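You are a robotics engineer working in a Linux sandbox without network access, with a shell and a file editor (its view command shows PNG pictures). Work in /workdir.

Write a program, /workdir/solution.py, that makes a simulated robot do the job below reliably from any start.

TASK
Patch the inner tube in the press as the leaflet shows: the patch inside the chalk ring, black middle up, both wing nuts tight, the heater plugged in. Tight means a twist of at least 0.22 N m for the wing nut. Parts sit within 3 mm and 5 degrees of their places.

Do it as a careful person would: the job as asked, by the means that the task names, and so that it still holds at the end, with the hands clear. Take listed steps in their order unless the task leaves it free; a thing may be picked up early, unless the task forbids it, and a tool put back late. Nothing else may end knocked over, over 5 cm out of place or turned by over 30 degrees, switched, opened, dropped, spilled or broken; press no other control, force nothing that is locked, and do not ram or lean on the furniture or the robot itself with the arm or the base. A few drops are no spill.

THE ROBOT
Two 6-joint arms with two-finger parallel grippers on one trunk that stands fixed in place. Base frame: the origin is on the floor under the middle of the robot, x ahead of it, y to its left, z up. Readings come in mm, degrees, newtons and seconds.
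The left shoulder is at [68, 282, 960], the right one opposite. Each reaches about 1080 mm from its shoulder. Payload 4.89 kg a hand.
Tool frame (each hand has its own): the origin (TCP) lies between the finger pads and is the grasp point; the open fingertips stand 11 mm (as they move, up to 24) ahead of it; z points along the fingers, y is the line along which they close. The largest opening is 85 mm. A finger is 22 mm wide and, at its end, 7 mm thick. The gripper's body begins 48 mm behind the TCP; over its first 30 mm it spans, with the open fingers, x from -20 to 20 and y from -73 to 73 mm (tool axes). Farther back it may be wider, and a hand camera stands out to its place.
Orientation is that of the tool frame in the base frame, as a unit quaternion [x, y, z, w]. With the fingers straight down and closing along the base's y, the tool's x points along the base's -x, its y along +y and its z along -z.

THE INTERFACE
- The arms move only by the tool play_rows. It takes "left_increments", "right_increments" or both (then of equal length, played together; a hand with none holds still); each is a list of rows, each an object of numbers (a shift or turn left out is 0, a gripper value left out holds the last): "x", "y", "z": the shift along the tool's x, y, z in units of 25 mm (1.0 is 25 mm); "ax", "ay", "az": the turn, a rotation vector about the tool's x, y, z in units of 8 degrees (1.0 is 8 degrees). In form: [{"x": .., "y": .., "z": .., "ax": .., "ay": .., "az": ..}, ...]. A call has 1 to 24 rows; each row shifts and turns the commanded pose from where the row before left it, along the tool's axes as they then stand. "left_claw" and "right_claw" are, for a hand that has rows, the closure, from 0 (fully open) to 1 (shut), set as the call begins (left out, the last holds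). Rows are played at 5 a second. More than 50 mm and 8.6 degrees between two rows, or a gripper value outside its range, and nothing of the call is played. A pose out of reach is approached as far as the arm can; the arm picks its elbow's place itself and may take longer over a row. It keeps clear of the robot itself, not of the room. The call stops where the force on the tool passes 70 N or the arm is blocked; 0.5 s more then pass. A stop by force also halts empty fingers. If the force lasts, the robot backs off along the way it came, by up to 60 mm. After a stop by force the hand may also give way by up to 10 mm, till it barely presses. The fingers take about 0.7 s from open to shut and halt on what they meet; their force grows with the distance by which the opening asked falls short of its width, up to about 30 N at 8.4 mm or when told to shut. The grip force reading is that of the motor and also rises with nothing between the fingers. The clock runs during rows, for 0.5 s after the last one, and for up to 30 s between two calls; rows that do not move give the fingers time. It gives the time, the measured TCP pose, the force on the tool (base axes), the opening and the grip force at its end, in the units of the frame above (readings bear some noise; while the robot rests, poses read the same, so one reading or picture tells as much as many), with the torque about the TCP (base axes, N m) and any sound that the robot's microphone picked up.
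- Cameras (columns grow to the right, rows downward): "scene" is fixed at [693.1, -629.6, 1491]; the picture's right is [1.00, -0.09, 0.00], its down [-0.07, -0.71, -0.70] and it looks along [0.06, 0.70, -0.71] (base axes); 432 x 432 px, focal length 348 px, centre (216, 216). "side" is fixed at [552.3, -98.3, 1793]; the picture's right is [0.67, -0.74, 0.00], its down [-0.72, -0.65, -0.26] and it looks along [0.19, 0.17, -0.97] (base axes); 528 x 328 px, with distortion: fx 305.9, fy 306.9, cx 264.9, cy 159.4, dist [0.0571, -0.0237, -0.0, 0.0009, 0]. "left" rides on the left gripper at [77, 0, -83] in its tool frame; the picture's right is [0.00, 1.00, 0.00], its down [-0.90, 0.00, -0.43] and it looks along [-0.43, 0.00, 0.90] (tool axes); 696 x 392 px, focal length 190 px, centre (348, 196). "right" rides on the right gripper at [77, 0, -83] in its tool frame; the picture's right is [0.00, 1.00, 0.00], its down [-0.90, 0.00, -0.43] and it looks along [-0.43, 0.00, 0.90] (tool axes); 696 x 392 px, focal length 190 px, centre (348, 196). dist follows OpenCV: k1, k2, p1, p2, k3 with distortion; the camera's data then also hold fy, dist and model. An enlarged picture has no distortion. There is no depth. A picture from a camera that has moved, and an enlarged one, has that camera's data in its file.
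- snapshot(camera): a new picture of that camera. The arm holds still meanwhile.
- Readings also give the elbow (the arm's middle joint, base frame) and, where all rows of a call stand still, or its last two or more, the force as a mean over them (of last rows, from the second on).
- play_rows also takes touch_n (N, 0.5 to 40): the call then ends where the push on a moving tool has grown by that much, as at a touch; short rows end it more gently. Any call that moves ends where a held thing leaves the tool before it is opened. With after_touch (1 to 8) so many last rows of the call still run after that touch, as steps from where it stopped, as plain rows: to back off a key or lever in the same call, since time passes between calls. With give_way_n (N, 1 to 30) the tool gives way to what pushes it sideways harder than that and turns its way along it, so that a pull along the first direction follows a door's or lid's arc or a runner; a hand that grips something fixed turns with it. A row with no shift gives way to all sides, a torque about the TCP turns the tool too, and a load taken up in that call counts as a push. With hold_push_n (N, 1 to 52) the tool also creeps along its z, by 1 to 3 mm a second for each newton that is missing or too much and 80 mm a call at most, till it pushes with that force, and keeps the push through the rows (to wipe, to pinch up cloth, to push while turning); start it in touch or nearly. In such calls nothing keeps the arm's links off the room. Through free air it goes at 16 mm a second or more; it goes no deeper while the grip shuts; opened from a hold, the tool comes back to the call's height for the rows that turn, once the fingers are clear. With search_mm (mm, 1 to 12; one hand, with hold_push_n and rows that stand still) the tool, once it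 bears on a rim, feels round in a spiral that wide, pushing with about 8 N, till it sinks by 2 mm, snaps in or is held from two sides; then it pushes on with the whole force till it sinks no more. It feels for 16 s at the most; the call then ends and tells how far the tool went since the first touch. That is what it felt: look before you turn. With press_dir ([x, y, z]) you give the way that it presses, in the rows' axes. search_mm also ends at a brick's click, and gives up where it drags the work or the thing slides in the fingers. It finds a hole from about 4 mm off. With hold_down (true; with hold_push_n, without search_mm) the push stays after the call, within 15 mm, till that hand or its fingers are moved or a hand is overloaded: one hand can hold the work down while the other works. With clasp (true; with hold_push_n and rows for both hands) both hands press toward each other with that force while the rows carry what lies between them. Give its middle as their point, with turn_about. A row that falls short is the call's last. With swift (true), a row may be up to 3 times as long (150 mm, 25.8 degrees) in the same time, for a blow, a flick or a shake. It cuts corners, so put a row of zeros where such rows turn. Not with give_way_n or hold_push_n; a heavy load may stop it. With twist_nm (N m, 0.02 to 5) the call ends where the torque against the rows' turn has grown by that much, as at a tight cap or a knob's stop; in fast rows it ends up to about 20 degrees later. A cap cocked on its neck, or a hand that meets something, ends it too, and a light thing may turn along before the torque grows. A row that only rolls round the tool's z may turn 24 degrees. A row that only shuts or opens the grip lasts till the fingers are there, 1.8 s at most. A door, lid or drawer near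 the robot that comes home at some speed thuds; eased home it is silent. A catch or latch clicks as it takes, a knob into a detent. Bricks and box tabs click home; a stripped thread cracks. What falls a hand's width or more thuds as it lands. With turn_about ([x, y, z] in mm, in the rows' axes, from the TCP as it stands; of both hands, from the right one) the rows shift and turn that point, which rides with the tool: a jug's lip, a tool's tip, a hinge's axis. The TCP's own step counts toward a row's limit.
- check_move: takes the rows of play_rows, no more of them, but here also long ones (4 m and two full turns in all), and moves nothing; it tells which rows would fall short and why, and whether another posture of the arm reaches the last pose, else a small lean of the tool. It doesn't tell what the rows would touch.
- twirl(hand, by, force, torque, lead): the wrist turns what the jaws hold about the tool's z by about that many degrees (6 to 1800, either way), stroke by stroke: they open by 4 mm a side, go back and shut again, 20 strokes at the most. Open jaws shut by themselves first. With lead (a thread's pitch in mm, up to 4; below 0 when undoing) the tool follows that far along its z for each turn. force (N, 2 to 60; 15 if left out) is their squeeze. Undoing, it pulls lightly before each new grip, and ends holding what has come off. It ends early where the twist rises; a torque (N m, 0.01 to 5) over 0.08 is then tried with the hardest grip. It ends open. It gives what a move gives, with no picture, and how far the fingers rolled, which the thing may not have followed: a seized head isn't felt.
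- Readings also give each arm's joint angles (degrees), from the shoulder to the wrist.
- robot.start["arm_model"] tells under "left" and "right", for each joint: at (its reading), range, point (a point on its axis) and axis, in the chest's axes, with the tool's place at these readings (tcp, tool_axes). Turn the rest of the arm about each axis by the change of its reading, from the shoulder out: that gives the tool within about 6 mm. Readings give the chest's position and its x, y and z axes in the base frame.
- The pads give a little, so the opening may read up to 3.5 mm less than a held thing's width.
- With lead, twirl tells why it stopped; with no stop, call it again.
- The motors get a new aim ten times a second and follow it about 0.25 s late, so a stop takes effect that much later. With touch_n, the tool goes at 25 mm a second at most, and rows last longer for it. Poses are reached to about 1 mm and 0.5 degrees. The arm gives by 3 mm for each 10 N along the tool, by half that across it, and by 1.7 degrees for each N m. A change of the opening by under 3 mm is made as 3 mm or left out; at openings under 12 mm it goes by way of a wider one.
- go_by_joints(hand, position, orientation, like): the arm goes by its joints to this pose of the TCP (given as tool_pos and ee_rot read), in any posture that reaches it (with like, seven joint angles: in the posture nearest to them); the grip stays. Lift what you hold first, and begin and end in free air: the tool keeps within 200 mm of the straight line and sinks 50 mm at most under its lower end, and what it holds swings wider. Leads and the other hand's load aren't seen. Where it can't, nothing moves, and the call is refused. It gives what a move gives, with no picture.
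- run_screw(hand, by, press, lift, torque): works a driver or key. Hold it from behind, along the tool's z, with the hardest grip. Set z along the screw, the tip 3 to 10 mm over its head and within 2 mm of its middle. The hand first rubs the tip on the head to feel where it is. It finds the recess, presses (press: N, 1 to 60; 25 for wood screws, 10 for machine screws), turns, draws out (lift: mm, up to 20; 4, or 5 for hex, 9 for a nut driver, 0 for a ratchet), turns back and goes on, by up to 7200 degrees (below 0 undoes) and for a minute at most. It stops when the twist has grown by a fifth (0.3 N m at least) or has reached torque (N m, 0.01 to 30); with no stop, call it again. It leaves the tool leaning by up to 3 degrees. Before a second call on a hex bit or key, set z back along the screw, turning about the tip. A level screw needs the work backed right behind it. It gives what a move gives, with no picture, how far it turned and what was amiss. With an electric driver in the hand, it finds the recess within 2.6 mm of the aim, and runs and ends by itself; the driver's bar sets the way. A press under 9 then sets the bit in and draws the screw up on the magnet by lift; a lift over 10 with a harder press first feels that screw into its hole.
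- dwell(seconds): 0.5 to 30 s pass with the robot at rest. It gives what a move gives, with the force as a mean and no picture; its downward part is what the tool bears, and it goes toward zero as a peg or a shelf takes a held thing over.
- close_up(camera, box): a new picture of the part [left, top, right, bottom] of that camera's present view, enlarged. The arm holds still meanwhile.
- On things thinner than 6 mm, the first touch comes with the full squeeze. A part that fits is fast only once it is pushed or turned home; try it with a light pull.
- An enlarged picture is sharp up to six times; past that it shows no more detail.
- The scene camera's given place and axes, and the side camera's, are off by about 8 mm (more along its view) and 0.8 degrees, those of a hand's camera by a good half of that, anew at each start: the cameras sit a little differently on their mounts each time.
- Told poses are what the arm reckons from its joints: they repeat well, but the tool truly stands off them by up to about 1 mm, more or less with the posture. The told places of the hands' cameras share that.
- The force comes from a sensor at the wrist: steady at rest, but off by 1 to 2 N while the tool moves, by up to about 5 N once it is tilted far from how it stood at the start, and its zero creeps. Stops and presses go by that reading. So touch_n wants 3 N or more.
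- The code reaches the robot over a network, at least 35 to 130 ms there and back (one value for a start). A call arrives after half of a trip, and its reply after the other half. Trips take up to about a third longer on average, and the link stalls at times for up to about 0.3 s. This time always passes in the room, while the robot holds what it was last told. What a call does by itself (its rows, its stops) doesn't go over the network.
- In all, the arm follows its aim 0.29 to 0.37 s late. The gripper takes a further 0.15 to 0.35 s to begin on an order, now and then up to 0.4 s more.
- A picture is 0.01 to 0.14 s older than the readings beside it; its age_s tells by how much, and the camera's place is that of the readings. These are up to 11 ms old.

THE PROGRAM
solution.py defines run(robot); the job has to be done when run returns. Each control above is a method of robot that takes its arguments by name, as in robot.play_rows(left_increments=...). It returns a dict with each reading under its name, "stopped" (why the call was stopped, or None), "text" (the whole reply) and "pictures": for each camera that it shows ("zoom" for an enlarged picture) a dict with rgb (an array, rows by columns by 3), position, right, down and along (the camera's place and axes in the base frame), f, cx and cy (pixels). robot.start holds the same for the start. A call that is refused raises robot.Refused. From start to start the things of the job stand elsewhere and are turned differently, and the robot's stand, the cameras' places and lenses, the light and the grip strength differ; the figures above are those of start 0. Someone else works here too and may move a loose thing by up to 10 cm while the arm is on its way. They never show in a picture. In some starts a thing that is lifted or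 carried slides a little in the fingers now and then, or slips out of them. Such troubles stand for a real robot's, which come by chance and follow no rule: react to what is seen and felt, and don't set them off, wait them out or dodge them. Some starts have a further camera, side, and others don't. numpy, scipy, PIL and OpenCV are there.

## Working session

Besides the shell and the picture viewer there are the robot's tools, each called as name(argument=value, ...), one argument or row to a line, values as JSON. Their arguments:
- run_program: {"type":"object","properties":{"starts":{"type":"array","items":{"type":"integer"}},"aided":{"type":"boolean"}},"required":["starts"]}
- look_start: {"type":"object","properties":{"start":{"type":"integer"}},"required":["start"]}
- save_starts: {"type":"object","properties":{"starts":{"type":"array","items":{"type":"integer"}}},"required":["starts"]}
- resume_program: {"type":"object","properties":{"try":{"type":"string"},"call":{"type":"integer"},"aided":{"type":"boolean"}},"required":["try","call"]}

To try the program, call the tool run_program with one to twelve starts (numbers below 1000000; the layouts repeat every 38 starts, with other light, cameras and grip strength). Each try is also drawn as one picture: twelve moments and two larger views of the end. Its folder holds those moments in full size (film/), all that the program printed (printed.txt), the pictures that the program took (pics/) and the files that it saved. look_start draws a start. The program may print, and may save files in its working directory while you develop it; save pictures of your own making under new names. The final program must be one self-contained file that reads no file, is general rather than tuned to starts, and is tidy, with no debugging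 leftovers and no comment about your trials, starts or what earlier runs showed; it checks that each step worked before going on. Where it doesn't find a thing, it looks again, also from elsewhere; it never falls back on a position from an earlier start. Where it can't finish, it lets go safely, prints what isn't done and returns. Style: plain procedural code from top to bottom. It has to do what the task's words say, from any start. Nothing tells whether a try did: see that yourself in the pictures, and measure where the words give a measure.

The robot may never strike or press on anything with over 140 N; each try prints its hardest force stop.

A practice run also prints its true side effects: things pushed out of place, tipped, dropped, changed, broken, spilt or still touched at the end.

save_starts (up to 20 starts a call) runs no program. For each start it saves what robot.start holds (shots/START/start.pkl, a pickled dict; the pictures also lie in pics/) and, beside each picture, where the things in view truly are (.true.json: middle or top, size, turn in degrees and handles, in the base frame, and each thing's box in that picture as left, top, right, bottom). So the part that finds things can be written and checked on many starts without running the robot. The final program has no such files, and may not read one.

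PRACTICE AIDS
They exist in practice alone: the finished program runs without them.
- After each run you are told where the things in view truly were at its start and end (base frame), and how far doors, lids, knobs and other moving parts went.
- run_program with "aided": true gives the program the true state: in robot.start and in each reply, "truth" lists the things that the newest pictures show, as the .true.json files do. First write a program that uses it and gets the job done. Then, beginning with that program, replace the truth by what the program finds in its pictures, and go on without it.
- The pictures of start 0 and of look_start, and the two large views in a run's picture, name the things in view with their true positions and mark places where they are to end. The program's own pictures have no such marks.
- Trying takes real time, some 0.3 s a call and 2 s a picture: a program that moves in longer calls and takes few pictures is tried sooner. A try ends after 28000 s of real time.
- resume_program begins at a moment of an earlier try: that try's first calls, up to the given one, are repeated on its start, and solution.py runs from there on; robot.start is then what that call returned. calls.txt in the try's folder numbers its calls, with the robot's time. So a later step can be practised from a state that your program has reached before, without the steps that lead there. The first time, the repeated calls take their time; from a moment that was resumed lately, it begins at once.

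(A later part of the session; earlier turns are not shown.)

```bash
cd /workdir && cat p4_fetch.py
```

```text
# ---------------------------------------------------------------- finding and taking a part

# width between the fingers, opening asked to hold it, height of the fingertips over its underside
GRIPS = {"patch": (40.0, 37.0, -1.0), "plate": (54.0, 46.0, 1.5), "block": (54.0, 0.0, 6.0),
         "bar": (38.0, 0.0, 2.0), "fallen bar": (10.0, 0.0, 22.0), "nut": (17.0, 0.0, 3.0),
         "fallen nut": (38.0, 0.0, 1.5), "plug": (18.0, 0.0, 1.5), "socket": (22.0, 0.0, 30.0)}
SEATS = {"patch": 0.0, "plate": 3.0, "block": 11.0, "bar": 37.0}
BAR_TOP = 47.0
SOCKET_TOP = 55.0
REST_HEIGHT = 20.0
TABLE = np.array([[-216.0, -398.0], [240.0, 470.0]])
HIDING_PLACES = ((15.0, 190.0), (15.0, -190.0), (100.0, 270.0), (100.0, -270.0))
# the turns of the hand from the part's own yaw, and the pitches, with which it can be gripped
TURNS = {"patch": range(0, 360, 15), "plate": range(0, 360, 15),
         "block": (0, 180), "bar": (0, 180), "fallen bar": (0, 180),
         "nut": (*range(-45, 46, 15), *range(135, 226, 15)), "fallen nut": (170, 180, 190),
         "plug": range(156, 205, 8)}
PITCHES = {"plug": (-55, -45), "fallen nut": (25, 15, 0, -15)}
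DRAGGING = {"nut": 5.5, "fallen nut": 5.5, "plug": 15.0}  # cost of first dragging a part clear of the press
WING_PLAY = 33.0  # degrees that a nut can turn between the pads till its wings meet them
SURE_ENOUGH = 0.47
ON_TABLE = vec(10, 10, 0.01, 0.01, 0.01, 15)


def press_boxes():
    """What stands on the press by now, as boxes (middle x, half x, half y, top) from the ring's middle."""
    boxes = [(0, 36, 90, 3), (0, 24, 125, 0)] + [(end * STUD_SPAN, 5, 5, STUD_TOP) for end in (-1, 1)]
    if "block" in state["done"]:
        boxes += [(0, 30, 27, 37), (0, 68, 19, BAR_TOP), (0, 11, 11, SOCKET_TOP)]
    return boxes + [(nut["end"] * STUD_SPAN, 20, 20, 76) for nut in state["nuts"]]


def table_in(hand, view):
    """The picture with the press and the tube marked as hiding the table."""
    press = [box_corners((middle - half_x, middle + half_x), (-half_y, half_y), (-20, top))
             for middle, half_x, half_y, top in press_boxes()]
    wall_points = TUBE_RADIUS * ring_points(1.0, 16)
    hoops = [vec(*np.where(spoke[:2] > 0, TUBE_CORE[1], TUBE_CORE[0]), TUBE_RADIUS - RING_HEIGHT)
             + spoke * (TUBE_BEND + wall_points[:, :1]) + UP * wall_points[:, 1:2]
             for spoke in ring_points(1.0, 60, 3, 363)]
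    tube = [np.r_[hoops[k - 1], hoops[k]] for k in range(len(hoops))]
    return hiding(view, [on_press(hand) + corners @ press_frame(hand).T for corners in press + tube])


def sightings(kind, hand, view, middle, half, grain, most):
    """The part in any of the ways it may lie within the table's bounds, as (score, shape, place, yaw)."""
    ways = [(shape, 0.0) for shape in OUTLINES if shape.endswith(kind)] + [(kind, REST_HEIGHT)] * (kind == "patch")
    found = []
    for shape, level in ways:
        low, high = (np.clip(middle[:2] + s * half, *(state["ring"][:2] + TABLE)) for s in (-1, 1))
        area = vec(*(low + high) / 2, table_height(hand) + level), np.maximum((high - low) / 2, 20)
        found += [(score, shape, place, yaw) for score, place, yaw in candidates(shape, view, *area, grain, most)]
    return found


def likely_places(kind, wanted):
    """Where the survey pictures show something like the part; likely ones in reach of the wanted hand come first."""
    def rank(sighting):
        return -sighting[0] - 0.15 * (spare_reach(wanted, sighting[2] + UP * 70, FINGERS_DOWN) > 12)

    found, places, grain = [], [], 2.5 if kind in ("block", "bar") else 1.5
    for hand, view in zip(HANDS, state["survey"]):
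        found += sightings(kind, hand, table_in(hand, view), state["ring"], 500, grain, 4)
    for _, _, place, _ in sorted(found, key=rank):
        if all(np.linalg.norm((place - old)[:2]) > 25 for old in places + state["emptied"].get(kind, [])):
            places.append(place)
            note("likely", kind, place)
    return places[:3]


def finger_reach(opening):
    """How far the fingertips stand ahead of the TCP."""
    return float(np.interp(opening, (0, 18, 40, 55, 85), (23.8, 24.1, 22.3, 20.0, 10.8)))


def grasp_pose(kind, place, yaw, pitch):
    """The tool's pose to take a part that lies at place, tipped by pitch about the line along which it closes."""
    span, _, height = GRIPS[kind]
    axes = attitude(yaw, pitch * heading(yaw)[:2])
    along = max(pitch, 0) / 4.5 - 7.0 if kind == "fallen nut" else pitch / 9.0
    tips = place + UP * (height + 11.0 * abs(np.sin(np.radians(pitch)))) + heading(yaw) * along
    return tips - axes[:, 2] * finger_reach(span), axes


def pitch_needed(hand, kind):
    """How far this hand has to be tipped in order to bring the part over its goal on the press."""
    over_studs = on_press(hand, state["goal"][0], 0.0, STUD_TOP + 8)
    return next((p for p in range(30) if spare_reach(hand, *grasp_pose(kind, over_studs, 0.0, p)) > 3), 30)


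def hand_for(kind, place, wanted):
    """The hand that reaches the part and then the press with the least tipping; wanted wins a tie."""
    def cost(hand):
        short = 12.0 - spare_reach(hand, vec(*place[:2], place[2] + 70), FINGERS_DOWN)
        return 5 * max(short, 0.0) + pitch_needed(hand, kind) + 0.5 * (hand != wanted)

    return wanted if kind == "plug" else min(HANDS, key=cost)


def pin_yaw(view, place, yaw):
    """Of the plug's two ends, the one without the yellow cord."""
    yellow = paint("plug", view["rgb"]) * ramp(view["rgb"][..., 1] - view["rgb"][..., 2], 0.1, 0.3)
    amounts = [sample(yellow, project(view, place + UP * 6 + np.array(
        [ring_points(r, 12, end - 25, end + 25) for r in range(28, 48, 2)]))).mean() for end in (yaw, yaw + 180)]
    return yaw + 180 * (amounts[0] > amounts[1])


def right_size(view, place):
    """Whether the patch looks as large as it would at this height; that tells its rest from the table."""
    fitted = fit("patch", view, place, np.eye(3), vec(20, 20, 30, 0.01, 0.01, 0.01))[1]
    return abs(fitted[2] - place[2]) < REST_HEIGHT / 2


def inspect(hand, kind, near):
    """Look closely around a place, from both sides if it is by the tube.

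    Returns how sure the best find is, the shape that the part shows, its place, its yaw and the picture.
    """
    park(other(hand))
    (off, outward), found = off_tube(hand, near), []
    for facing in (0.0, 0.9 * bearing(outward)) if abs(off) < 30 else (0.0,):
        travel(hand, *drawn_in(hand, vec(*near[:2], table_height(hand) + 170), attitude(facing)), opening=85.0, rest=2)
        view = table_in(hand, look(hand, near + ring_points(135.0, 8)))
        for score, shape, place, yaw in sightings(kind, hand, view, near, 160, 1.5 if kind in SEATS else 1.0, 3):
            for across in (0, 90) if kind == "plug" else (0,):
                quality, fitted, axes = fit(shape, view, place, turn(UP * (yaw + across)), ON_TABLE)
                quality *= kind != "patch" or right_size(view, fitted)
                found.append(((score + quality) / 2, shape, fitted, bearing(axes[:, 0]), view))
        disc = orange_disc(view, near) if kind == "patch" else None
        if disc is not None:
            found.append((SURE_ENOUGH + 0.01, "stray patch", *disc[:2], view))
        if kind == "bar" and max(f[0] for f in found) < 0.6:
            quality, place, axes = raised_bar(view, vec(*near[:2], table_height(hand)))
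            if place[2] > table_height(hand) + 5:
                found.append((quality - 0.1, "stray bar", place, bearing(axes[:, 0]), view))
    note("inspect", hand, [f[:4] for f in sorted(found, key=lambda f: -f[0])[:2]])
    sure, shape, place, yaw, view = max(found, key=lambda f: f[0] - np.linalg.norm((f[2] - near)[:2]) / 2000)
    return sure, shape, place, pin_yaw(view, place, yaw) if kind == "plug" else yaw, view


def find(kind, wanted, near):
    """Where the part lies: (hand, shape, place, yaw, picture). Looks near first, then all over the table."""
    least = SURE_ENOUGH - 0.08 * (kind == "plate")
    for offset in (None,) + SURVEY_OFFSETS:
        if offset is not None:
            survey(offset)
        under_tube = [on_press(wanted, x, y, -RING_HEIGHT) for x, y in HIDING_PLACES if offset == SURVEY_OFFSETS[0]]
        for guess in near + likely_places(kind, wanted) + under_tube:
            for _ in range(2):
                hand = hand_for(kind, guess, wanted)
                sure, shape, place, yaw, view = inspect(hand, kind, guess)
                state["emptied"].setdefault(kind, []).append(place if sure > least else guess)
                if sure < least:
                    break
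                if hand == hand_for(kind, place, wanted) and np.linalg.norm((place - guess)[:2]) < 120:
                    return hand, shape, place, yaw, view
                guess = place
        near = []
    raise Trouble(f"the {kind} was not found")


def clearance(hand, at, axes, opening):
    """The room between the hand and the press, and between the gripper's body and the tube."""
    profile = [(opening / 2 + y, z) for y, z in ((0, 22), (8, 22), (12, 0), (20, -12))]
    profile += [(45, -20), (55, -25), (62, -35)]
    fingers = np.concatenate([box_corners((-11, 0, 11), (-y, y), (z,)) for y, z in profile]) @ axes.T + at
    body = np.r_[box_corners(range(-20, 21, 10), np.linspace(-73, 73, 19), (-48, -70)),
                 box_corners(range(-38, 106, 11), range(-33, 34, 11), (-78,))] @ axes.T + at
    points = (np.r_[fingers, body] - on_press(hand)) @ press_frame(hand)
    outside = [np.maximum(np.abs(points - (middle, 0, -100)) - (half_x, half_y, top + 100), 0)
               for middle, half_x, half_y, top in press_boxes()]
    over_tube = np.maximum(body[:, 2] - table_height(hand) - TUBE_RADIUS, 0)
    to_tube = np.hypot(off_tube(hand, body)[0], over_tube).min() - TUBE_RADIUS
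    return min(np.linalg.norm(outside, axis=-1).min(), to_tube)


def tube_overlap(hand, place, points):
    """By how much points come too near the tube, or reach past it, as seen from a part at place."""
    off = off_tube(hand, points)[0] * np.sign(off_tube(hand, place)[0])
    return max(TUBE_RADIUS + 10.0 - off.min(), 0.0)


def finger_corners(at, axes, opening):
    return at + box_corners((-11, 11), (-opening / 2 - 12, 0, opening / 2 + 12), (11,)) @ axes.T


def clutter(view):
    """How much each pixel differs from the bare table: coloured or bright things stand in the fingers' way."""
    high, low = view["rgb"].max(2), view["rgb"].min(2)
    odd = np.maximum(ramp((high - low) / (high + 0.15), 0.12, 0.22), ramp(low, 1.5, 1.8))
    return (odd * (1 - view["hidden"])).astype(np.float32)


def clutter_beside(kind, place, yaw, view):
    frame = turn(UP * yaw)
    return clutter(hiding(view, [place + silhouette(OUTLINES[kind], (view["place"] - place) @ frame)[0] @ frame.T]))


def grasp_cost(hand, place, at, axes, opening):
    """How cramped or strained the hand is at a grasp of the part at place; infinite where it would hit something."""
    room, roll = clearance(hand, at, axes, opening), abs(wrist_roll(hand, at, axes))
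    reach = min(spare_reach(hand, at + UP * rise, axes) for rise in (0, 50))
    if room < 1.5:
        return np.inf
    return (max(12 - room, 0) ** 2 / 5 + tube_overlap(hand, place, finger_corners(at, axes, opening)) / 4
            + 2 * max(3 - reach, 0) + roll / 300 + 50 * (roll > 170))


def misses_at(place, yaw):
    return sum(np.linalg.norm(old - place) < 8 and abs(wrap(turned - yaw, 180)) < 7 for old, turned in state["missed"])


def beside_press(hand, place):
    return over_base(hand, place + ring_points(70.0)) > 0


def best_grasp(hand, kind, place, yaw, view, slope=0.0):
    """The grasp with the most room for the hand: (turn from the part's yaw, pitch, opening, shift along the part).

    For a small part that is beside the press or was missed, turns that only serve to drag it away count as well.
    Returns None where the hand has no room at all.
    """
    outline, busy = OUTLINES[kind], clutter_beside(kind, place, yaw, view)
    cornered = beside_press(hand, place) or any(misses_at(place, yaw + extra) for extra in TURNS[kind])
    turns = {*TURNS[kind], *range(0, 360, 15)} if cornered and kind in DRAGGING else TURNS[kind]
    usual_pitches = PITCHES.get(kind, (pitch_needed(hand, kind), -15, 15, -28, 28))
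    options = []
    for extra, along, room in product(turns, (0, -58, 58) if kind.endswith("bar") else (0,), (14, 7)):
        between = outline[:, :2] @ turn(UP * extra)[:2, :2]
        span = max(2 * np.abs(between[np.abs(between[:, 0]) < 14, 1]).max(), GRIPS[kind][0])
        point, opening = place + (heading(yaw) * np.sqrt(1 - slope ** 2) + UP * slope) * along, span + room
        on_table = point[2] < table_height(hand) + REST_HEIGHT - 4
        beside, across = np.linspace(span / 2 + 2, opening / 2 + 10, 6), np.linspace(-13, 13, 9)
        prints, sweep = (point + box_corners(across, ys, (4,)) @ turn(UP * (yaw + extra)).T
                         for ys in (np.r_[-beside, beside], np.linspace(-1, 1, 21) * (opening / 2 + 9)))
        blocked = 30 * sample(busy, project(view, prints[None])).mean() + 3 * over_base(hand, sweep)
        askew = (wrap(extra, 180) / 30) ** 2 * (kind not in ("patch", "plate"))
        cost, pitches = (askew, usual_pitches) if extra in TURNS[kind] else (DRAGGING[kind], (0, -15, 15))
        cost += blocked * on_table + 5 / room + 4 * misses_at(point, yaw + extra)
        cost += abs(along) / 20 + max(along * slope, 0) / 4
        for pitch in pitches:
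            cramped = grasp_cost(hand, place, *grasp_pose(kind, point, yaw + extra, pitch), opening)
            options.append((cost + cramped + abs(pitch - pitches[0]) / 7, extra, pitch, opening, along))
    note("grasp", kind, sorted(options)[:3])
    return min(options)[1:] if min(options)[0] < np.inf else None


def holds(hand, kind):
    span, asked, _ = GRIPS[kind]
    return max(span - 4.5, asked + 1.2) < width(hand) < span + 2.5


def empty(hand, kind):
    return not holds(hand, kind) and width(hand) < GRIPS[kind][1] + 3


def reach_down(hand, kind, at, axes, aside):
    """Lower the open fingers to a grasp, by way of aside where the tube is in their way; False if they are held up."""
    beside_tube = np.linalg.norm(aside) > 0.5
    if beside_tube:
        move(hand, at + aside + UP * (OUTLINES[kind][:, 5].max() + 3 - GRIPS[kind][2]), axes, step=4.0, touch_n=4.0)
        shift(hand, (at - tool(hand)[0]) * [1, 1, 0], step=2.0, rest=1, touch_n=12.0)
        shift(hand, (at - tool(hand)[0]) * UP, step=2.0, rest=1, touch_n=12.0)
    elif move(hand, at, axes, step=4.0, touch_n=4.0) and tool(hand)[0][2] > at[2] + 0.7:
        shift(hand, UP * 2, rest=1)
        move(hand, at, axes, step=2.0, touch_n=5.0)
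    note("reached", tool(hand)[0] - at, aside, reading(hand, "wrist_force"))
    return tool(hand)[0][2] < at[2] + 3


def take(hand, kind, place, yaw, extra, pitch, opening, along=0, on_table=True):
    """Look again from close by, grip the part and slide it clear of the tube: its pose in the tool frame, or None."""
< truncated lines 275-300 >
...= np.clip(wrap(extra, 180), -WING_PLAY, WING_PLAY) if kind == "nut" else 180 * (kind not in SEATS)
    if on_table:
        points = np.r_[fitted + outline[:, :2] @ frame[:, :2].T, finger_corners(at - off_middle, axes, opening)]
        way = unit(away + off_middle / 60.0)
        slide = way * next((d for d in range(0, 100, 3) if tube_overlap(hand, fitted, points + way * d) < 3), 100)
        if slide.any() and shift(hand, slide + UP * 0.5, step=5.0, touch_n=25.0):
            note("stalled", slide, tool(hand)[0] - at, width(hand), reading(hand, "wrist_force"))
            grip(hand, opening + 7)
            shift(hand, UP * hover)
            return None
        state["taken from"] = fitted + slide, turn(UP * (yaw + extra - askew))
    return axes.T @ (fitted - at) * [1, 0, 1], axes.T @ turn(UP * (yaw + extra - askew))


def drag(hand, kind, place, yaw, pitch, opening, legs):
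    """Grip a part where it lies, slide it over the table leg by leg, and let go; returns where it is left."""
    at, axes = grasp_pose(kind, place, yaw, pitch)
    travel(hand, *drawn_in(hand, at + UP * 60, axes), opening=opening, rest=2)
    if reach_down(hand, kind, at, axes, np.zeros(3)) and grip(hand, GRIPS[kind][1]) > GRIPS[kind][1] + 3:
        for leg in legs:
            shift(hand, leg, step=3.0, touch_n=25.0)
            place = place + leg
            note("dragged", tool(hand)[0] - at, width(hand), reading(hand, "wrist_force"))
    else:
        state["missed"].append((place, yaw))
    grip(hand, opening + 5)
    shift(hand, UP * 60, step=6.0)
    return place


def drag_out(hand, place):
    """Straddle the plate under the tube, slide it along to where the tube yields, and out from under it."""
    outward = off_tube(hand, place)[1]
    yaw = min(bearing(outward) + vec(-90, 90), key=lambda y: abs(wrist_roll(hand, place, attitude(y))))
    side = np.sign(place[1] - on_press(hand)[1])
    corner = on_press(hand, TUBE_CORE[0, 0], side * TUBE_CORE[1, 1], -RING_HEIGHT)
    outward = heading(side * min(abs(bearing(outward)), 150.0))
    legs = (corner + outward * TUBE_BEND - place) * [1, 1, 0], outward * 40.0
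    return drag(hand, "plate", place, yaw, 0.0, 80.0, legs)


def slide_free(hand, kind, place, yaw, view):
    """Press the shut fingers on a part that they can't get round, and slide it away; returns where it is left."""
    def in_the_way(leg):
        path = np.concatenate([place + leg * along + ring_points(size * out, 24)
                               for along, out in product((0.33, 0.67, 1.0), repeat=2)])
        return (60 * sample(busy, project(view, path[None])).mean()
                + 3 * over_base(hand, path) + tube_overlap(hand, place, path) ** 2 / 30)

    busy, size = clutter_beside(kind, place, yaw, view), np.abs(OUTLINES[kind][:, :2]).max()
    leg, under = min(ring_points(55.0, 36), key=in_the_way), place - heading(yaw) * 4 * (kind == "fallen nut")
    at, axes = min((grasp_pose("plate", under, facing, pitch) for pitch, facing in product((0, 15), range(0, 360, 30))),
                   key=lambda p: sum(grasp_cost(hand, place, p[0] + by, p[1], 0.0) for by in (0, leg)) + 9 * p[1][2, 2])
    travel(hand, *drawn_in(hand, at + UP * 60, axes), opening=0.0, rest=2)
    move(hand, at, axes, step=4.0, touch_n=4.0)
    note("sliding", kind, leg, tool(hand)[0] - at, yaw_and_lean(axes), reading(hand, "wrist_force"))
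    shift(hand, leg * 0.3, step=0.7, hold_push_n=6.0)
    note("slid", tool(hand)[0] - at, reading(hand, "wrist_force"), state["readings"]["stopped"])
    shift(hand, leg * 0.7, step=3.0, hold_push_n=6.0)
    note("slid", tool(hand)[0] - at, reading(hand, "wrist_force"), state["readings"]["stopped"])
    shift(hand, UP * 60)
    return place + leg


def way_out(hand, kind, place, frame, busy, view):
    """The slide over bare table that brings a part clear of the press and the tube."""
    def overlaps(points):
        return vec(over_base(hand, points), tube_overlap(hand, place, points))

    def cost(leg):
        path = footprint + leg * np.linspace(0.2, 1, 5)[:, None, None]
        return (sample(loose, project(view, path)).sum() + np.linalg.norm(leg) / 30
                + overlaps(path[-1]).sum() / 2 + np.maximum(overlaps(path) - overlaps(footprint), 0).sum()
                + max(on_press(hand, TABLE[0, 0])[0] - path[..., 0].min(), 0)
                + max(12 - spare_reach(hand, place + leg + UP * 70, FINGERS_DOWN), 0))

    xs, ys = (np.linspace(-half, half, int(half / 3) + 1) for half in OUTLINES[kind][:, :2].max(0) + (2, 11))
    footprint = place + box_corners(xs, ys, (4,)) @ frame.T
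    base = on_press(hand) + box_corners(*np.outer(BASE + 3, (-1, 1)), (-RING_HEIGHT, BOLTS[0, 2]))
    loose = np.maximum(busy - hiding(view, [base])["hidden"] - 0.3, 0)
    leg = min(np.concatenate([ring_points(length, 24) for length in (25.0, 50.0, 75.0, 100.0)]), key=cost)
    note("way out", kind, leg, cost(leg))
    return leg + UP


def drag_by_socket(hand, place, yaw, view):
    """Take the block by its socket and slide it to where its sides are free; returns where it is left."""
    leg = way_out(hand, "block", place, turn(UP * yaw), clutter_beside("block", place, yaw, view), view)
    facing, pitch = min(product(range(0, 360, 30), (0, 15)), key=lambda option: option[1] / 7 + sum(
        grasp_cost(hand, place, *grasp_pose("socket", place + by, *option), 40.0) for by in (0, leg)))
    return drag(hand, "socket", place, facing, pitch, 40.0, [leg])


def tool_for(held, place, frame):
    """The tool's pose that puts the held part at place with the axes frame."""
    axes = frame @ held[1].T
    return place - axes @ held[0], axes


def carry(hand, place, axes):
    """Bring the held part low over the table to the press, then in between the studs or else over them.

    Returns why the arm stopped early, or None.
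    """
    here, now = tool(hand)
    lifted, away = here + UP * 55, (here - state["ring"]) * [1, 1, 0]
    stops = [drawn_in(hand, lifted, now)]
    gate = place + vec(-25.0, np.copysign(80.0, away[1]), 0.0)
    if place[2] < on_press(hand, z=STUD_TOP)[2] and spare_reach(hand, gate, axes) > 1.5:
        if abs(away[1]) < 80:
            stops.append(drawn_in(hand, vec(lifted[0], gate[1], lifted[2]), now))
        return follow(hand, stops + [(gate, axes), (place, axes)], step=25.0)
    if np.linalg.norm(away) > 190:
        stops.append(drawn_in(hand, lifted - away + unit(away) * 170, now))
    return follow(hand, stops, step=25.0) or travel(hand, place, axes, step=25.0)


def below(hand):
    return vec(*tool(hand)[0][:2], table_height(hand))


def held_pose(hand, kind, held):
    """The part's pose in the tool frame as the hand's camera shows it; it may have slid or tipped."""
    at, axes = tool(hand)
    place, frame = at + axes @ held[0], axes @ held[1]
    view = look(hand, place + np.c_[OUTLINES[kind][:, :2] * 1.4, OUTLINES[kind][:, 5]] @ frame.T)
    pads, best = at + axes[:, 2] * (finger_reach(width(hand)) - 3), (0.3, place, frame)
    for pitch in (0, -12, 12, -25, 25):
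        tipped = turn(axes[:, 1] * pitch)
        found = fit(kind, view, pads + tipped @ (place - pads), tipped @ frame,
                    vec(6, 1, 0.05 if kind == "patch" else 1.5, 1, 10, 10 if kind == "nut" else 1.5))
        best = found if found[0] > best[0] + 0.05 else best
    note("held", kind, best[0], width(hand), frame.T @ (best[1] - place), Rot.from_matrix(frame.T @ best[2]).as_rotvec(degrees=True))
    return axes.T @ (best[1] - at), axes.T @ best[2]


def free_spot(hand, wanted):
    """A bare place on the table before the press that both these hands reach, with room on this hand's side."""
    def cost(spot):
        room = spot + np.array([[(x, SIDE[hand] * y, 0) for x in range(-55, 56, 5)] for y in range(-50, 150, 5)])
        return (sum(sample(clutter(view), project(view, room)).mean() for view in state["survey"])
                + sum(max(30 - spare_reach(h, spot + UP * 70, FINGERS_DOWN), 0) for h in (hand, wanted))
                + np.linalg.norm(spot - state["ring"]) / 20000)

    return min((on_press(hand, -155, y, -RING_HEIGHT) for y in range(-300, 301, 20)), key=cost)


def set_down(hand, place, axes):
    """Bring the tool over a pose on the table, lower it till it touches, and let go."""
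    if not travel(hand, *drawn_in(hand, place + UP * 45, axes), step=25.0):
        move(hand, place - UP * 8, axes, step=4.0, touch_n=4.0)
    grip(hand, width(hand) + 16)
    shift(hand, UP * 45)


def put_back(hand, held):
    set_down(hand, *tool_for(held, *state["taken from"]))
    return state["taken from"][0]


def lift_off(hand, kind, point, yaw, pitch, opening, from_spot):
    """Grip a part by touch where it leans or lodges, and set it on bare table; returns that spot, or None."""
    at, axes = grasp_pose(kind, point, yaw, pitch)
    travel(hand, *drawn_in(hand, at + UP * 45, axes), opening=opening, rest=2)
    move(hand, at - UP * 9, axes, step=4.0, touch_n=4.0)
    grip(hand, GRIPS[kind][1])
    note("stray gripped", kind, yaw, pitch, tool(hand)[0] - at, width(hand))
    if shift(hand, UP * 45, step=5.0, rest=1, touch_n=12.0) or not holds(hand, kind):
        note("not lifted", state["readings"]["stopped"], width(hand), reading(hand, "wrist_force"))
        state["missed"].append((point, yaw))
        grip(hand, opening)
        return None
    spot = free_spot(hand, hand)
    set_down(hand, *grasp_pose(kind, spot + from_spot, yaw, pitch))
    return spot


def lay_patch_flat(hand, near):
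    """Take the patch from where it leans or lodges, by its level diameter, to bare table; returns where it is left."""
    def cost(yaw, pitch):
        cramped = grasp_cost(hand, place, *grasp_pose("patch", place, yaw, pitch), span + 10)
        askew = (span - breadth) * np.sin(np.radians(yaw - slope)) ** 2
        return min(cramped, 99) + 3 * askew + abs(pitch) / 7 + 4 * misses_at(place, yaw)

    span, eye = GRIPS["patch"][0], vec(*near[:2], table_height(hand) + 240)
    travel(hand, *drawn_in(hand, eye - FINGERS_DOWN @ state["camera"][hand]["place"], FINGERS_DOWN), rest=2)
    view = table_in(hand, look(hand, near + ring_points(95.0, 8)))
    disc = orange_disc(view, near)
    note("stray", disc)
    if disc is None:
        return near
    place, slope, breadth = disc
    yaw, pitch = min(product(range(0, 360, 10), (0, -15, 15)), key=lambda option: cost(*option))
    spot = lift_off(hand, "patch", place, yaw, pitch, span + 10, np.zeros(3))
    return slide_free(hand, "patch", vec(*place[:2], table_height(hand)), 0.0, view) if spot is None else spot


def lay_bar_flat(hand, near, view):
    """Take the bar from what it rests on to bare table; returns where it is left."""
    _, place, frame = raised_bar(view, vec(*near[:2], table_height(hand)))
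    yaw, slope = bearing(frame[:, 0]), frame[2, 0]
    grasp = best_grasp(hand, "bar", place, yaw, view, slope)
    if grasp is None:
        raise Trouble("the bar rests where the hand has no room")
    extra, pitch, opening, along = grasp
    from_spot = frame[:, 0] * along + vec(0, 25 * SIDE[hand], OUTLINES["bar"][:, 0].max() * abs(slope))
    spot = lift_off(hand, "bar", place + frame[:, 0] * along, yaw + extra, pitch, opening, from_spot)
    return place if spot is None else spot


def swing_over(hand, held):
    """Swing the held part up by most of a quarter turn and let it settle on a free spot; this rights a fallen nut."""
    spot, toward = free_spot(hand, hand), -90.0 * SIDE[hand]
    axes = attitude(toward + 180, 62.0 * heading(toward)[:2])
    set_down(hand, spot + UP * 13 - axes @ held[0], axes)
    return spot


def tip_over(hand):
    """Let go of the bar that stands on its edge, and push it over with a finger, away from the tube."""
    (off, outward), across = off_tube(hand, below(hand)), tool(hand)[1][:, 1]
    grip(hand, 50.0)
    shift(hand, across * np.copysign(45.0, off * across @ outward), step=5.0, touch_n=10.0)
    shift(hand, UP * 45)
    return below(hand)


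def make_room(hand, shape, place, yaw, view):
    """Move a part that can't be taken as it lies; returns where it is left."""
    if shape.endswith("patch"):
        return lay_patch_flat(hand, place)
    if shape == "block":
        return drag_by_socket(hand, place, yaw, view)
    if shape == "stray bar":
        return lay_bar_flat(hand, place, view)
    if shape.endswith("bar"):
        raise Trouble("the bar lies where the hand has no room")
    return slide_free(hand, shape, place, yaw, view)


def fetch(kind, wanted, goal, near, frame=np.eye(3)):
    """Find the part, take it and bring it to a goal given from the ring's middle.

    A part that could only be taken awkwardly, or by the wrong hand, is first moved to a better place.
    Returns the hand, and the part's pose in the tool frame or None if it slips out on the way.
    """
    state["goal"], misses = goal, []
    for _ in range(30):
        hand, shape, place, yaw, view = find(kind, wanted, near)
        off, outward = off_tube(hand, place)
        if kind == "plate" and abs(off) < 16:
            near = [drag_out(hand, place)]
            continue
        grasp = best_grasp(hand, shape, place, yaw, view) if shape in GRIPS else None
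        if grasp is None or kind != "bar" and sum(np.linalg.norm((old - place)[:2]) < 10 for old in misses) > 1:
            near, misses = [make_room(hand, shape, place, yaw, view)], []
            continue
        extra, pitch, opening, along = grasp
        if extra not in TURNS[shape]:
            away = unit((place - on_press(hand)) * [1, 1, 0] if beside_press(hand, place) else off * outward)
            near = [drag(hand, shape, place, yaw + extra, pitch, opening, [away * 45 + UP * 1.5])]
            misses.append(place)
            continue
        held = take(hand, shape, place, yaw, extra, pitch, opening, along)
        if held is None:
            near, misses = [place], misses + [place]
        elif along:
            leg = way_out(hand, "bar", *state["taken from"], clutter_beside(shape, place, yaw, view), view)
            shift(hand, leg, step=5.0, touch_n=25.0)
            grip(hand, opening + 7)
            shift(hand, UP * 50)
            near = [state["taken from"][0] + leg]
        elif shape == "fallen nut":
            near = [swing_over(hand, held)]
        elif shape == "fallen bar":
            near = [tip_over(hand)]
        elif hand != wanted and kind == "nut" or kind != "plug" and not pitch_needed(hand, kind) <= pitch <= 15:
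            near = [free_spot(hand, other(hand))]
            set_down(hand, *tool_for(held, near[0], state["taken from"][1]))
        else:
            stopped = carry(hand, *tool_for(held, on_press(hand, *goal), press_frame(hand) @ frame))
            if empty(hand, kind):
                return hand, None
            if holds(hand, kind) and not stopped:
                return hand, held
            near = [put_back(hand, held)]
    raise Trouble(f"the {kind} could not be picked up")
```

```bash
cd /workdir && cat p1_core.py
```

```text
"""Patch the inner tube: patch, mould plate, heater block, clamp bar, two wing nuts, heater plug.

Lengths are in millimetres, angles in degrees, forces in newtons and twists in newton metres.
"""
from itertools import product

import cv2
import numpy as np
from scipy.optimize import least_squares
from scipy.spatial.transform import Rotation as Rot

HANDS = ("right", "left")
SIDE = {"left": 1.0, "right": -1.0}
UP = np.array([0.0, 0.0, 1.0])
FINGERS_DOWN = np.diag([-1.0, 1.0, -1.0])
WORKPLACE = np.array([770.0, -40.0, -180.0])  # middle of the first survey, from the chest

state = {}


class Trouble(Exception):
    """A step could not be done."""


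def vec(*values):
    return np.array(values, float)


def unit(v):
    return v / max(np.linalg.norm(v), 1e-9)


def wrap(angle, period=360.0):
    return (angle + period / 2) % period - period / 2


def heading(angle):
    return vec(np.cos(np.radians(angle)), np.sin(np.radians(angle)), 0.0)


def bearing(v):
    return float(np.degrees(np.arctan2(v[1], v[0])))


def turn(rotvec):
    return Rot.from_rotvec(np.radians(rotvec)).as_matrix()


# ---------------------------------------------------------------- arms

def attitude(yaw, lean=(0.0, 0.0)):
    """Tool axes with the fingers down, turned by yaw, then swung toward lean (degrees in x and y)."""
    return turn([lean[1], -lean[0], 0.0]) @ turn(UP * yaw) @ FINGERS_DOWN


def yaw_and_lean(axes):
    z = axes[:, 2]
    flat = np.hypot(z[0], z[1])
    lean = z[:2] / max(flat, 1e-9) * np.degrees(np.arctan2(flat, -z[2]))
    return bearing(-(turn([-lean[1], lean[0], 0.0]) @ axes)[:, 0]), lean


def shoulder(hand):
    return state["shoulder"][hand]


def arm_plane(hand, place, axes):
    """Bearing of the arm's plane, and the millimetres of reach to spare at a tool pose."""
    wrist = place - 242.0 * axes[:, 2] - shoulder(hand)
    angle = bearing(wrist) + SIDE[hand] * np.degrees(np.arcsin(min(134.0 / np.hypot(*wrist[:2]), 1.0)))
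    joint = wrist - 100.0 * unit(np.cross(axes[:, 2], heading(angle + 90)))
    return angle, 817.0 - np.hypot(joint @ heading(angle), joint[2])


def spare_reach(hand, place, axes):
    return arm_plane(hand, place, axes)[1]


def wrist_roll(hand, place, axes):
    return wrap(yaw_and_lean(axes)[0] - arm_plane(hand, place, axes)[0])


def leaning_out(hand, place, yaw):
    """Tool axes at this yaw with the least outward lean that reaches the place."""
    outward = unit((place - shoulder(hand))[:2])
    for lean in np.arange(0.0, 30.0, 0.5):
        if spare_reach(hand, place, attitude(yaw, lean * outward)) > 1.5:
            break
    return attitude(yaw, lean * outward)


def drawn_in(hand, place, axes):
    """The pose, drawn toward the shoulder as far as the arm's reach demands."""
    inward = unit((shoulder(hand) - place) * [1, 1, 0])
    for distance in range(0, 400, 2):
        if spare_reach(hand, place + distance * inward, axes) > 1.5:
            break
    return place + distance * inward, axes


def call(name, **arguments):
    reply = getattr(state["robot"], name)(**arguments)
    state["readings"].update(reply)
    return reply


def reading(hand, name):
    return np.array(state["readings"][f"{hand}_{name}"], float)


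def tool(hand):
    return reading(hand, "tool_pos"), Rot.from_quat(reading(hand, "ee_rot")).as_matrix()


def width(hand):
    return float(reading(hand, "gripper_width"))


def play(hand, rows, opening=None, **options):
    if opening is not None:
        options[hand + "_claw"] = float(np.clip(1.0 - opening / 85.0, 0.0, 1.0))
    return call("play_rows", **{hand + "_increments": rows}, **options)


def row(shift=(0, 0, 0), rotvec=(0, 0, 0)):
    values = np.r_[np.divide(shift, 25.0), np.divide(rotvec, 8.0)]
    return dict(zip(("x", "y", "z", "ax", "ay", "az"), map(float, values)))


def rows_through(hand, poses, step=45.0, swing=8.0):
    """Rows from the present pose through the given ones, turning the way the wrist's range allows."""
    def describe(place, axes):
        roll = wrist_roll(hand, place, axes)
        return np.r_[place, arm_plane(hand, place, axes)[0] + roll, yaw_and_lean(axes)[1]]

    place, axes = tool(hand)
    start, rows = describe(place, axes), []
    for pose in poses:
        change = describe(*pose) - start
        count = int(max(1, np.ceil(np.linalg.norm(change[:3]) / step),
                        np.ceil((abs(change[3]) + np.linalg.norm(change[4:])) / swing)))
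        for k in range(1, count + 1):
            at = start + change * k / count
            next_axes = attitude(at[3], at[4:])
            rows.append(row(axes.T @ (at[:3] - place), Rot.from_matrix(axes.T @ next_axes).as_rotvec(degrees=True)))
            place, axes = at[:3], next_axes
        start = start + change
    return rows


def follow(hand, poses, opening=None, step=45.0, rest=0, **options):
    """Move through the poses; returns why the arm stopped early, or None."""
    rows = rows_through(hand, poses, step) + [row()] * rest
    for first in range(0, len(rows), 24):
        stopped = play(hand, rows[first:first + 24], opening, **options)["stopped"]
        if stopped:
            note("stopped", "touch" if "changed by as much" in stopped else stopped[:90], tool(hand)[0], reading(hand, "wrist_force"))
            return stopped
    return None


def move(hand, place, axes=None, **options):
    return follow(hand, [(place, tool(hand)[1] if axes is None else axes)], **options)


def settle(hand, place, axes, **options):
    """Go to a pose in free air and take out what error is left."""
    for _ in range(4):
        stopped = move(hand, place, axes, **options)
        here, now = tool(hand)
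        if stopped or np.linalg.norm(here - place) < 0.45 and Rot.from_matrix(now.T @ axes).magnitude() < 0.005:
            break
    return stopped


def shift(hand, by, step=15.0, rest=0, **options):
    """Shift the commanded pose; unlike move, this is true under load as well."""
    count = int(np.clip(np.ceil(np.linalg.norm(by) / step), 1, 24 - rest))
    return play(hand, [row(tool(hand)[1].T @ by / count)] * count + [row()] * rest, **options)["stopped"]


def grip(hand, opening):
    play(hand, [row()], opening)
    return width(hand)


def travel(hand, place, axes, **options):
    """Go to a pose by way of a height that clears the press."""
    here, now = tool(hand)
    height = state["ring"][2] + 125.0
    stops = [drawn_in(hand, vec(p[0], p[1], height), a) for p, a in ((here, now), (place, axes)) if p[2] < height - 1]
    return follow(hand, stops + [(place, axes)], **options)


def park(hand):
    place = shoulder(hand) + vec(420.0, 30.0 * SIDE[hand], 120.0)
    if np.linalg.norm(tool(hand)[0] - place) > 20:
        travel(hand, place, attitude(0.0))


# ---------------------------------------------------------------- cameras

def camera_of(hand, picture):
    """A hand picture with the camera's pose corrected for how it sits on its mount."""
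    axes = np.stack([picture["right"], picture["down"], picture["along"]], 1)
    view = dict(rgb=(picture["rgb"] / state["grey"][hand]).astype(np.float32),
                hidden=np.zeros(picture["rgb"].shape[:2], np.float32),
                f=picture["f"], centre=vec(picture["cx"], picture["cy"]),
                told=(np.array(picture["position"], float), Rot.from_matrix(axes).as_matrix()))
    return remounted(view, state["mount"][hand])


def remounted(view, mount):
    place, axes = view["told"]
    return dict(view, place=place + axes @ mount[:3], axes=axes @ turn(mount[3:6]))


def project(view, points):
    local = (points - view["place"]) @ view["axes"]
    return view["centre"] + view["f"] * local[..., :2] / np.maximum(local[..., 2:], 1.0)


def sample(image, pixels, outside=cv2.BORDER_CONSTANT):
    pixels = np.clip(pixels - 0.5, -9999, 9999).astype(np.float32)
    return cv2.remap(image, pixels[..., 0], pixels[..., 1], cv2.INTER_LINEAR, borderMode=outside)


def top_view(view, middle, half, grain):
    """The picture as a map of the level plane through middle; rows run along x, columns along y."""
    half = np.broadcast_to(half, 2)
    xs, ys = (middle[k] + np.arange(-half[k], half[k] + grain / 2, grain) for k in (0, 1))
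    points = np.stack(np.broadcast_arrays(xs[:, None], ys[None, :], middle[2]), -1)
    return sample(view["rgb"], project(view, points)), points


def hiding(view, shapes):
    """The picture with what these convex shapes cover marked as hidden."""
    hidden = view["hidden"].copy()
    for corners in shapes:
        cv2.fillConvexPoly(hidden, cv2.convexHull(np.clip(project(view, corners), -9999, 9999).astype(np.int32)), 1)
    return dict(view, hidden=hidden)


def box_corners(xs, ys, zs):
    return np.array([(x, y, z) for x in xs for y in ys for z in zs], float)


def ring_points(radius, count=48, start=0.0, stop=360.0):
    angles = np.radians(np.linspace(start, stop, count, endpoint=False))
    return radius * np.stack([np.cos(angles), np.sin(angles), 0 * angles], -1)


def look(hand, points, most=6.0):
    """An enlarged picture that takes in the given points."""
    place, axes = tool(hand)
    mount = state["camera"][hand]
    whole = remounted(dict(mount, told=(place + axes @ mount["place"], axes @ mount["axes"])), state["mount"][hand])
    pixels = project(whole, np.reshape(points, (-1, 3)))
    frame = 2 * mount["centre"]
    low, high = np.clip(pixels.min(0), 0, frame), np.clip(pixels.max(0), 0, frame)
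    half = frame / 2 * np.clip(((high - low + 4) / frame).max(), 1 / most, 0.9)
    middle = np.clip((low + high) / 2, half, frame - half)
    box = [int(round(v)) for v in np.r_[middle - half, middle + half]]
    return camera_of(hand, call("close_up", camera=hand, box=box)["pictures"]["zoom"])


def begin(robot):
    state.update(robot=robot, readings=dict(robot.start), shoulder={}, camera={}, press={}, done=[], nuts=[],
                 mount={hand: np.zeros(6) for hand in HANDS}, grey={hand: np.ones(3) for hand in HANDS},
                 missed=[], ring=np.add(robot.start["chest position"], WORKPLACE))
    for hand in HANDS:
        state["shoulder"][hand] = np.add(robot.start["chest position"], robot.start["arm_model"][hand]["point"][0])
        place, axes = tool(hand)
        view = camera_of(hand, robot.start["pictures"][hand])
        state["camera"][hand] = dict(f=view["f"], centre=view["centre"],
                                     place=axes.T @ (view["place"] - place), axes=axes.T @ view["axes"])
```

```bash
cd /workdir && cp final_v10.py solution.py && sed -n 268,305p p4_fetch.py && ls runs | tail -20 && cat build.sh dev.py x_drop7.py dsum.sh
```

```text
        move(hand, at, axes, step=2.0, touch_n=5.0)
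    note("reached", tool(hand)[0] - at, aside, reading(hand, "wrist_force"))
    return tool(hand)[0][2] < at[2] + 3


def take(hand, kind, place, yaw, extra, pitch, opening, along=0, on_table=True):
    """Look again from close by, grip the part and slide it clear of the tube: its pose in the tool frame, or None."""
    outline = OUTLINES[kind]
    at, axes = grasp_pose(kind, place, yaw + extra, pitch)
    hover = 80.0 if kind == "fallen bar" else max(table_height(hand) + 50.0 - place[2], 25.0)
    travel(hand, *drawn_in(hand, at + UP * hover, axes), opening=opening, rest=2)
    view = look(hand, place + ring_points(np.abs(outline[:, :2]).max() + 18, 8))
    quality, fitted, frame = fit(kind, table_in(hand, view) if on_table else view, place, turn(UP * yaw), ON_TABLE)
    note("hover", kind, quality, fitted, fitted - place, wrap(bearing(frame[:, 0]) - yaw))
    if quality < 0.22 or np.linalg.norm(fitted - place) > 6:
        return None
    if kind not in ("patch", "plate"):
        yaw = bearing(frame[:, 0])
    off_middle = heading(yaw) * along
    at, axes = grasp_pose(kind, fitted + off_middle, yaw + extra, pitch)
    off, outward = off_tube(hand, fitted)
    away = np.sign(off) * outward
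    aside = away * tube_overlap(hand, fitted, finger_corners(at, axes, opening)) * on_table
    settle(hand, *drawn_in(hand, at + aside + UP * hover, axes))
    gripped = reach_down(hand, kind, at, axes, aside) and grip(hand, GRIPS[kind][1]) and holds(hand, kind)
    note("gripped", kind, width(hand), reading(hand, "gripper_force"), tool(hand)[0] - at, reading(hand, "wrist_force"))
    if not gripped:
        state["missed"].append((fitted + off_middle, yaw + extra))
        grip(hand, opening)
        shift(hand, UP * hover + aside)
        return None
    at, axes = tool(hand)
    askew = np.clip(wrap(extra, 180), -WING_PLAY, WING_PLAY) if kind == "nut" else 180 * (kind not in SEATS)
    if on_table:
        points = np.r_[fitted + outline[:, :2] @ frame[:, :2].T, finger_corners(at - off_middle, axes, opening)]
        way = unit(away + off_middle / 60.0)
        slide = way * next((d for d in range(0, 100, 3) if tube_overlap(hand, fitted, points + way * d) < 3), 100)
        if slide.any() and shift(hand, slide + UP * 0.5, step=5.0, touch_n=25.0):
108_start231
110_start224
111_start224
112_start181
112_start182
112_start183
112_start184
112_start185
112_start186
112_start188
112_start190
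113_start186
114_start191
114_start192
114_start193
114_start194
114_start195
114_start20
114_start58
114_start96
#!/bin/bash
# build.sh dev [extra.py] | final
cd /workdir
if [ "$1" = final ]; then cat p1_core.py p2_press.py p3_parts.py p4_fetch.py p5_job.py | grep -v '^ *note[_a-z]*(' > solution.py
else cat p1_core.py p2_press.py p3_parts.py p4_fetch.py p5_job.py dev.py $2 > solution.py; fi
python3 -m py_compile solution.py && python3 -m pyflakes solution.py 2>/dev/null | head; wc -l solution.py

import pickle, traceback, os
np.set_printoptions(precision=2,suppress=True,linewidth=200)
NAMES={'patch':'rubber patch','plate':'mould plate','block':'heater block','bar':'clamp bar','nut':'wing nut','plug':'heater plug'}
HALF={'patch':1.5,'plate':4,'block':22,'bar':5,'nut':10,'plug':25}
def fmt(v):
    if isinstance(v,(float,np.floating)): return '%.2f'%v
    if isinstance(v,np.ndarray): return '['+' '.join(('%.2f' if abs(x)<3 else '%.1f')%x for x in v.ravel())+']'
    if isinstance(v,(list,tuple)): return '('+' '.join(fmt(x) for x in v)+')'
    return str(v)
def note(*a):
    with open('log.txt','a') as f: f.write('%.0f #%d '%(state['readings']['clock'],state.get('calls',0))+' '.join(fmt(x) for x in a)+'\n')
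def note_truth(kind,ref):
    if 'truth' not in state['readings']: return
    for cam in (state.get('last_hand','right'),'scene'):
        T=[t for t in call('snapshot',camera=cam)['truth'] if NAMES[kind] in t['name']]
        if T: break
    if not T: return note('  truth',kind,'unseen')
    t=min(T,key=lambda t:np.linalg.norm(np.array(t['centre'])-ref))
    note('  truth',kind,np.array(t['centre'])-UP*HALF[kind]-ref,'yaw',t.get('yaw'),'tilt',t.get('tilt'))
def note_trace(v): state.setdefault("trace",[]).append(v)
_call=call
def call(name,**k):
    state['calls']=state.get('calls',0)+1
    r=_call(name,**k)
    if name=='close_up': state['last_hand']=k['camera']
    if 'sound' in r['text'].lower() or 'heard' in r['text'].lower() or 'microphone' in r['text'].lower():
        note('  SOUND',[l for l in r['text'].split('\n') if any(w in l.lower() for w in('sound','heard','microphone'))][0][:150])
    return r
_look=look
def look(hand,points,most=6.0):
    v=_look(hand,points,most); v['n']=state['calls']
    with open('views.pkl','ab') as f: pickle.dump(dict({k:x for k,x in v.items() if k not in('rgb','hidden')},grey=state['grey'][hand],hand=hand,tool=tool(hand),truth=state['readings'].get('truth')),f)
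    return v
_fit=fit
def fit(kind,view,place,axes,freedom,*a,**k):
    r=_fit(kind,view,place,axes,freedom,*a,**k)
    with open('fits.pkl','ab') as f: pickle.dump(dict(kind=kind,n=view.get('n'),start=(place,axes),freedom=freedom,result=r),f)
    return r
def save_state(tag):
    with open('state_%s.pkl'%tag,'wb') as f: pickle.dump({k:v for k,v in state.items() if k not in('robot','readings','survey')},f)
_run=run
def run(robot):
    try: _run(robot)
    except Exception:
        note(traceback.format_exc()); print('CRASH',traceback.format_exc()[-300:])
    save_state('end')
def note_stack(tag=''):
    if 'truth' not in state['readings']: return
    T=call('snapshot',camera='scene')['truth']; r=np.round((state['ring']-(690,35,780))/50)*50+(690,35,780)
    note('  stack',tag,' '.join('%s%s t%s'%(k,tuple(int(c) for c in np.array(t['centre'])-r),t.get('tilt')) for k in ('patch','plate','block','bar','nut','plug') for t in T if NAMES[k] in t['name'] and np.linalg.norm((np.array(t['centre'])-r)[:2])<70).replace(', ',','))
def note_state():
    save_state(str(state['calls']))
def restore(robot,text):
    import base64
    state.update(pickle.loads(base64.b64decode(text))); state.update(robot=robot,readings=dict(robot.start),emptied={},survey=[]); state.setdefault('missed',[]); state.setdefault('slid',[])

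def note_crash():
    note(traceback.format_exc()[-900:])
def note_where(kind):
    if 'truth' not in state['readings']: return
    r=np.round((state['ring']-(690,35,780))/50)*50+(690,35,780)
    T=call('snapshot',camera='scene')['truth']+call('snapshot',camera=state.get('last_hand','right'))['truth']
    note('  where',kind,sorted({(tuple(int(round(c)) for c in np.array(t['centre'])-r),t.get('tilt')) for t in T if NAMES[kind] in t['name']}))
def rebegin(robot):
    robot.start['pictures']={h:robot.snapshot(camera=h)['pictures'][h] for h in HANDS}
    begin(robot)

import random
random.seed(os.urandom(8))
LEFT=dict(nut=6,plug=1)
_fetch=fetch
def fetch(kind,*a,**k):
    state['kind']=kind
    return _fetch(kind,*a,**k)
_find=find
def find(kind,*a):
    r=_find(kind,*a)
    if kind in LEFT: note('FOUND',r[1],r[2]-state['ring']); note_where(kind)
    return r
_carry=carry
def carry(hand,place,axes):
    kind=state['kind']
    if LEFT.get(kind,0)<=0: return _carry(hand,place,axes)
    LEFT[kind]-=1
    global follow
    _follow=follow; k=[random.randint(5,10)]
    def fake(hand,poses,*a,**o):
        rows=rows_through(hand,poses,25.0)
        if k[0]>len(rows):
            k[0]-=len(rows); return _follow(hand,poses,*a,**o)
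        if k[0]>1: play(hand,rows[:k[0]-1])
        w=width(hand); play(hand,rows[k[0]-1:k[0]]+[row()]*5,w+10)
        note('DROP',kind,tool(hand)[0]-state['ring']); grip(hand,GRIPS[kind][1]); note_where(kind); note_state()
        return 'left the tool'
    follow=fake
    try: return _carry(hand,place,axes)
    finally: follow=_follow

def run(robot):
    begin(robot)
    try:
        find_press()
        for step in ("patch","plate","block","bar"):
            note('STEP',step); stack(step); state["done"].append(step)
        near,held=[],None
        while held is None:
            hand,held=fetch('nut','right',vec(-54,0,NUT_START+8),near); near=[below(hand)]
        put_back(hand,held); held=None; survey()
        while held is None:
            hand,held=fetch("plug","right",UP*(SOCKET_TOP+12)-PIN_DOWN@PIN_TIP,[],PIN_DOWN)
            if held is None: survey()
        put_back(hand,held)
        note('ALLDONE')
    except Exception: note_crash()
    let_go()
    save_state('end')
for d in runs/$1_*; do echo "$d drops $(grep -c DROP $d/log.txt) finds $(grep -c FOUND $d/log.txt) stray $(grep -c 'stray gripped' $d/log.txt) slides $(grep -c sliding $d/log.txt) done $(grep -c ALLDONE $d/log.txt) $(grep 'Trouble:\|Error' $d/log.txt)"; done
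```

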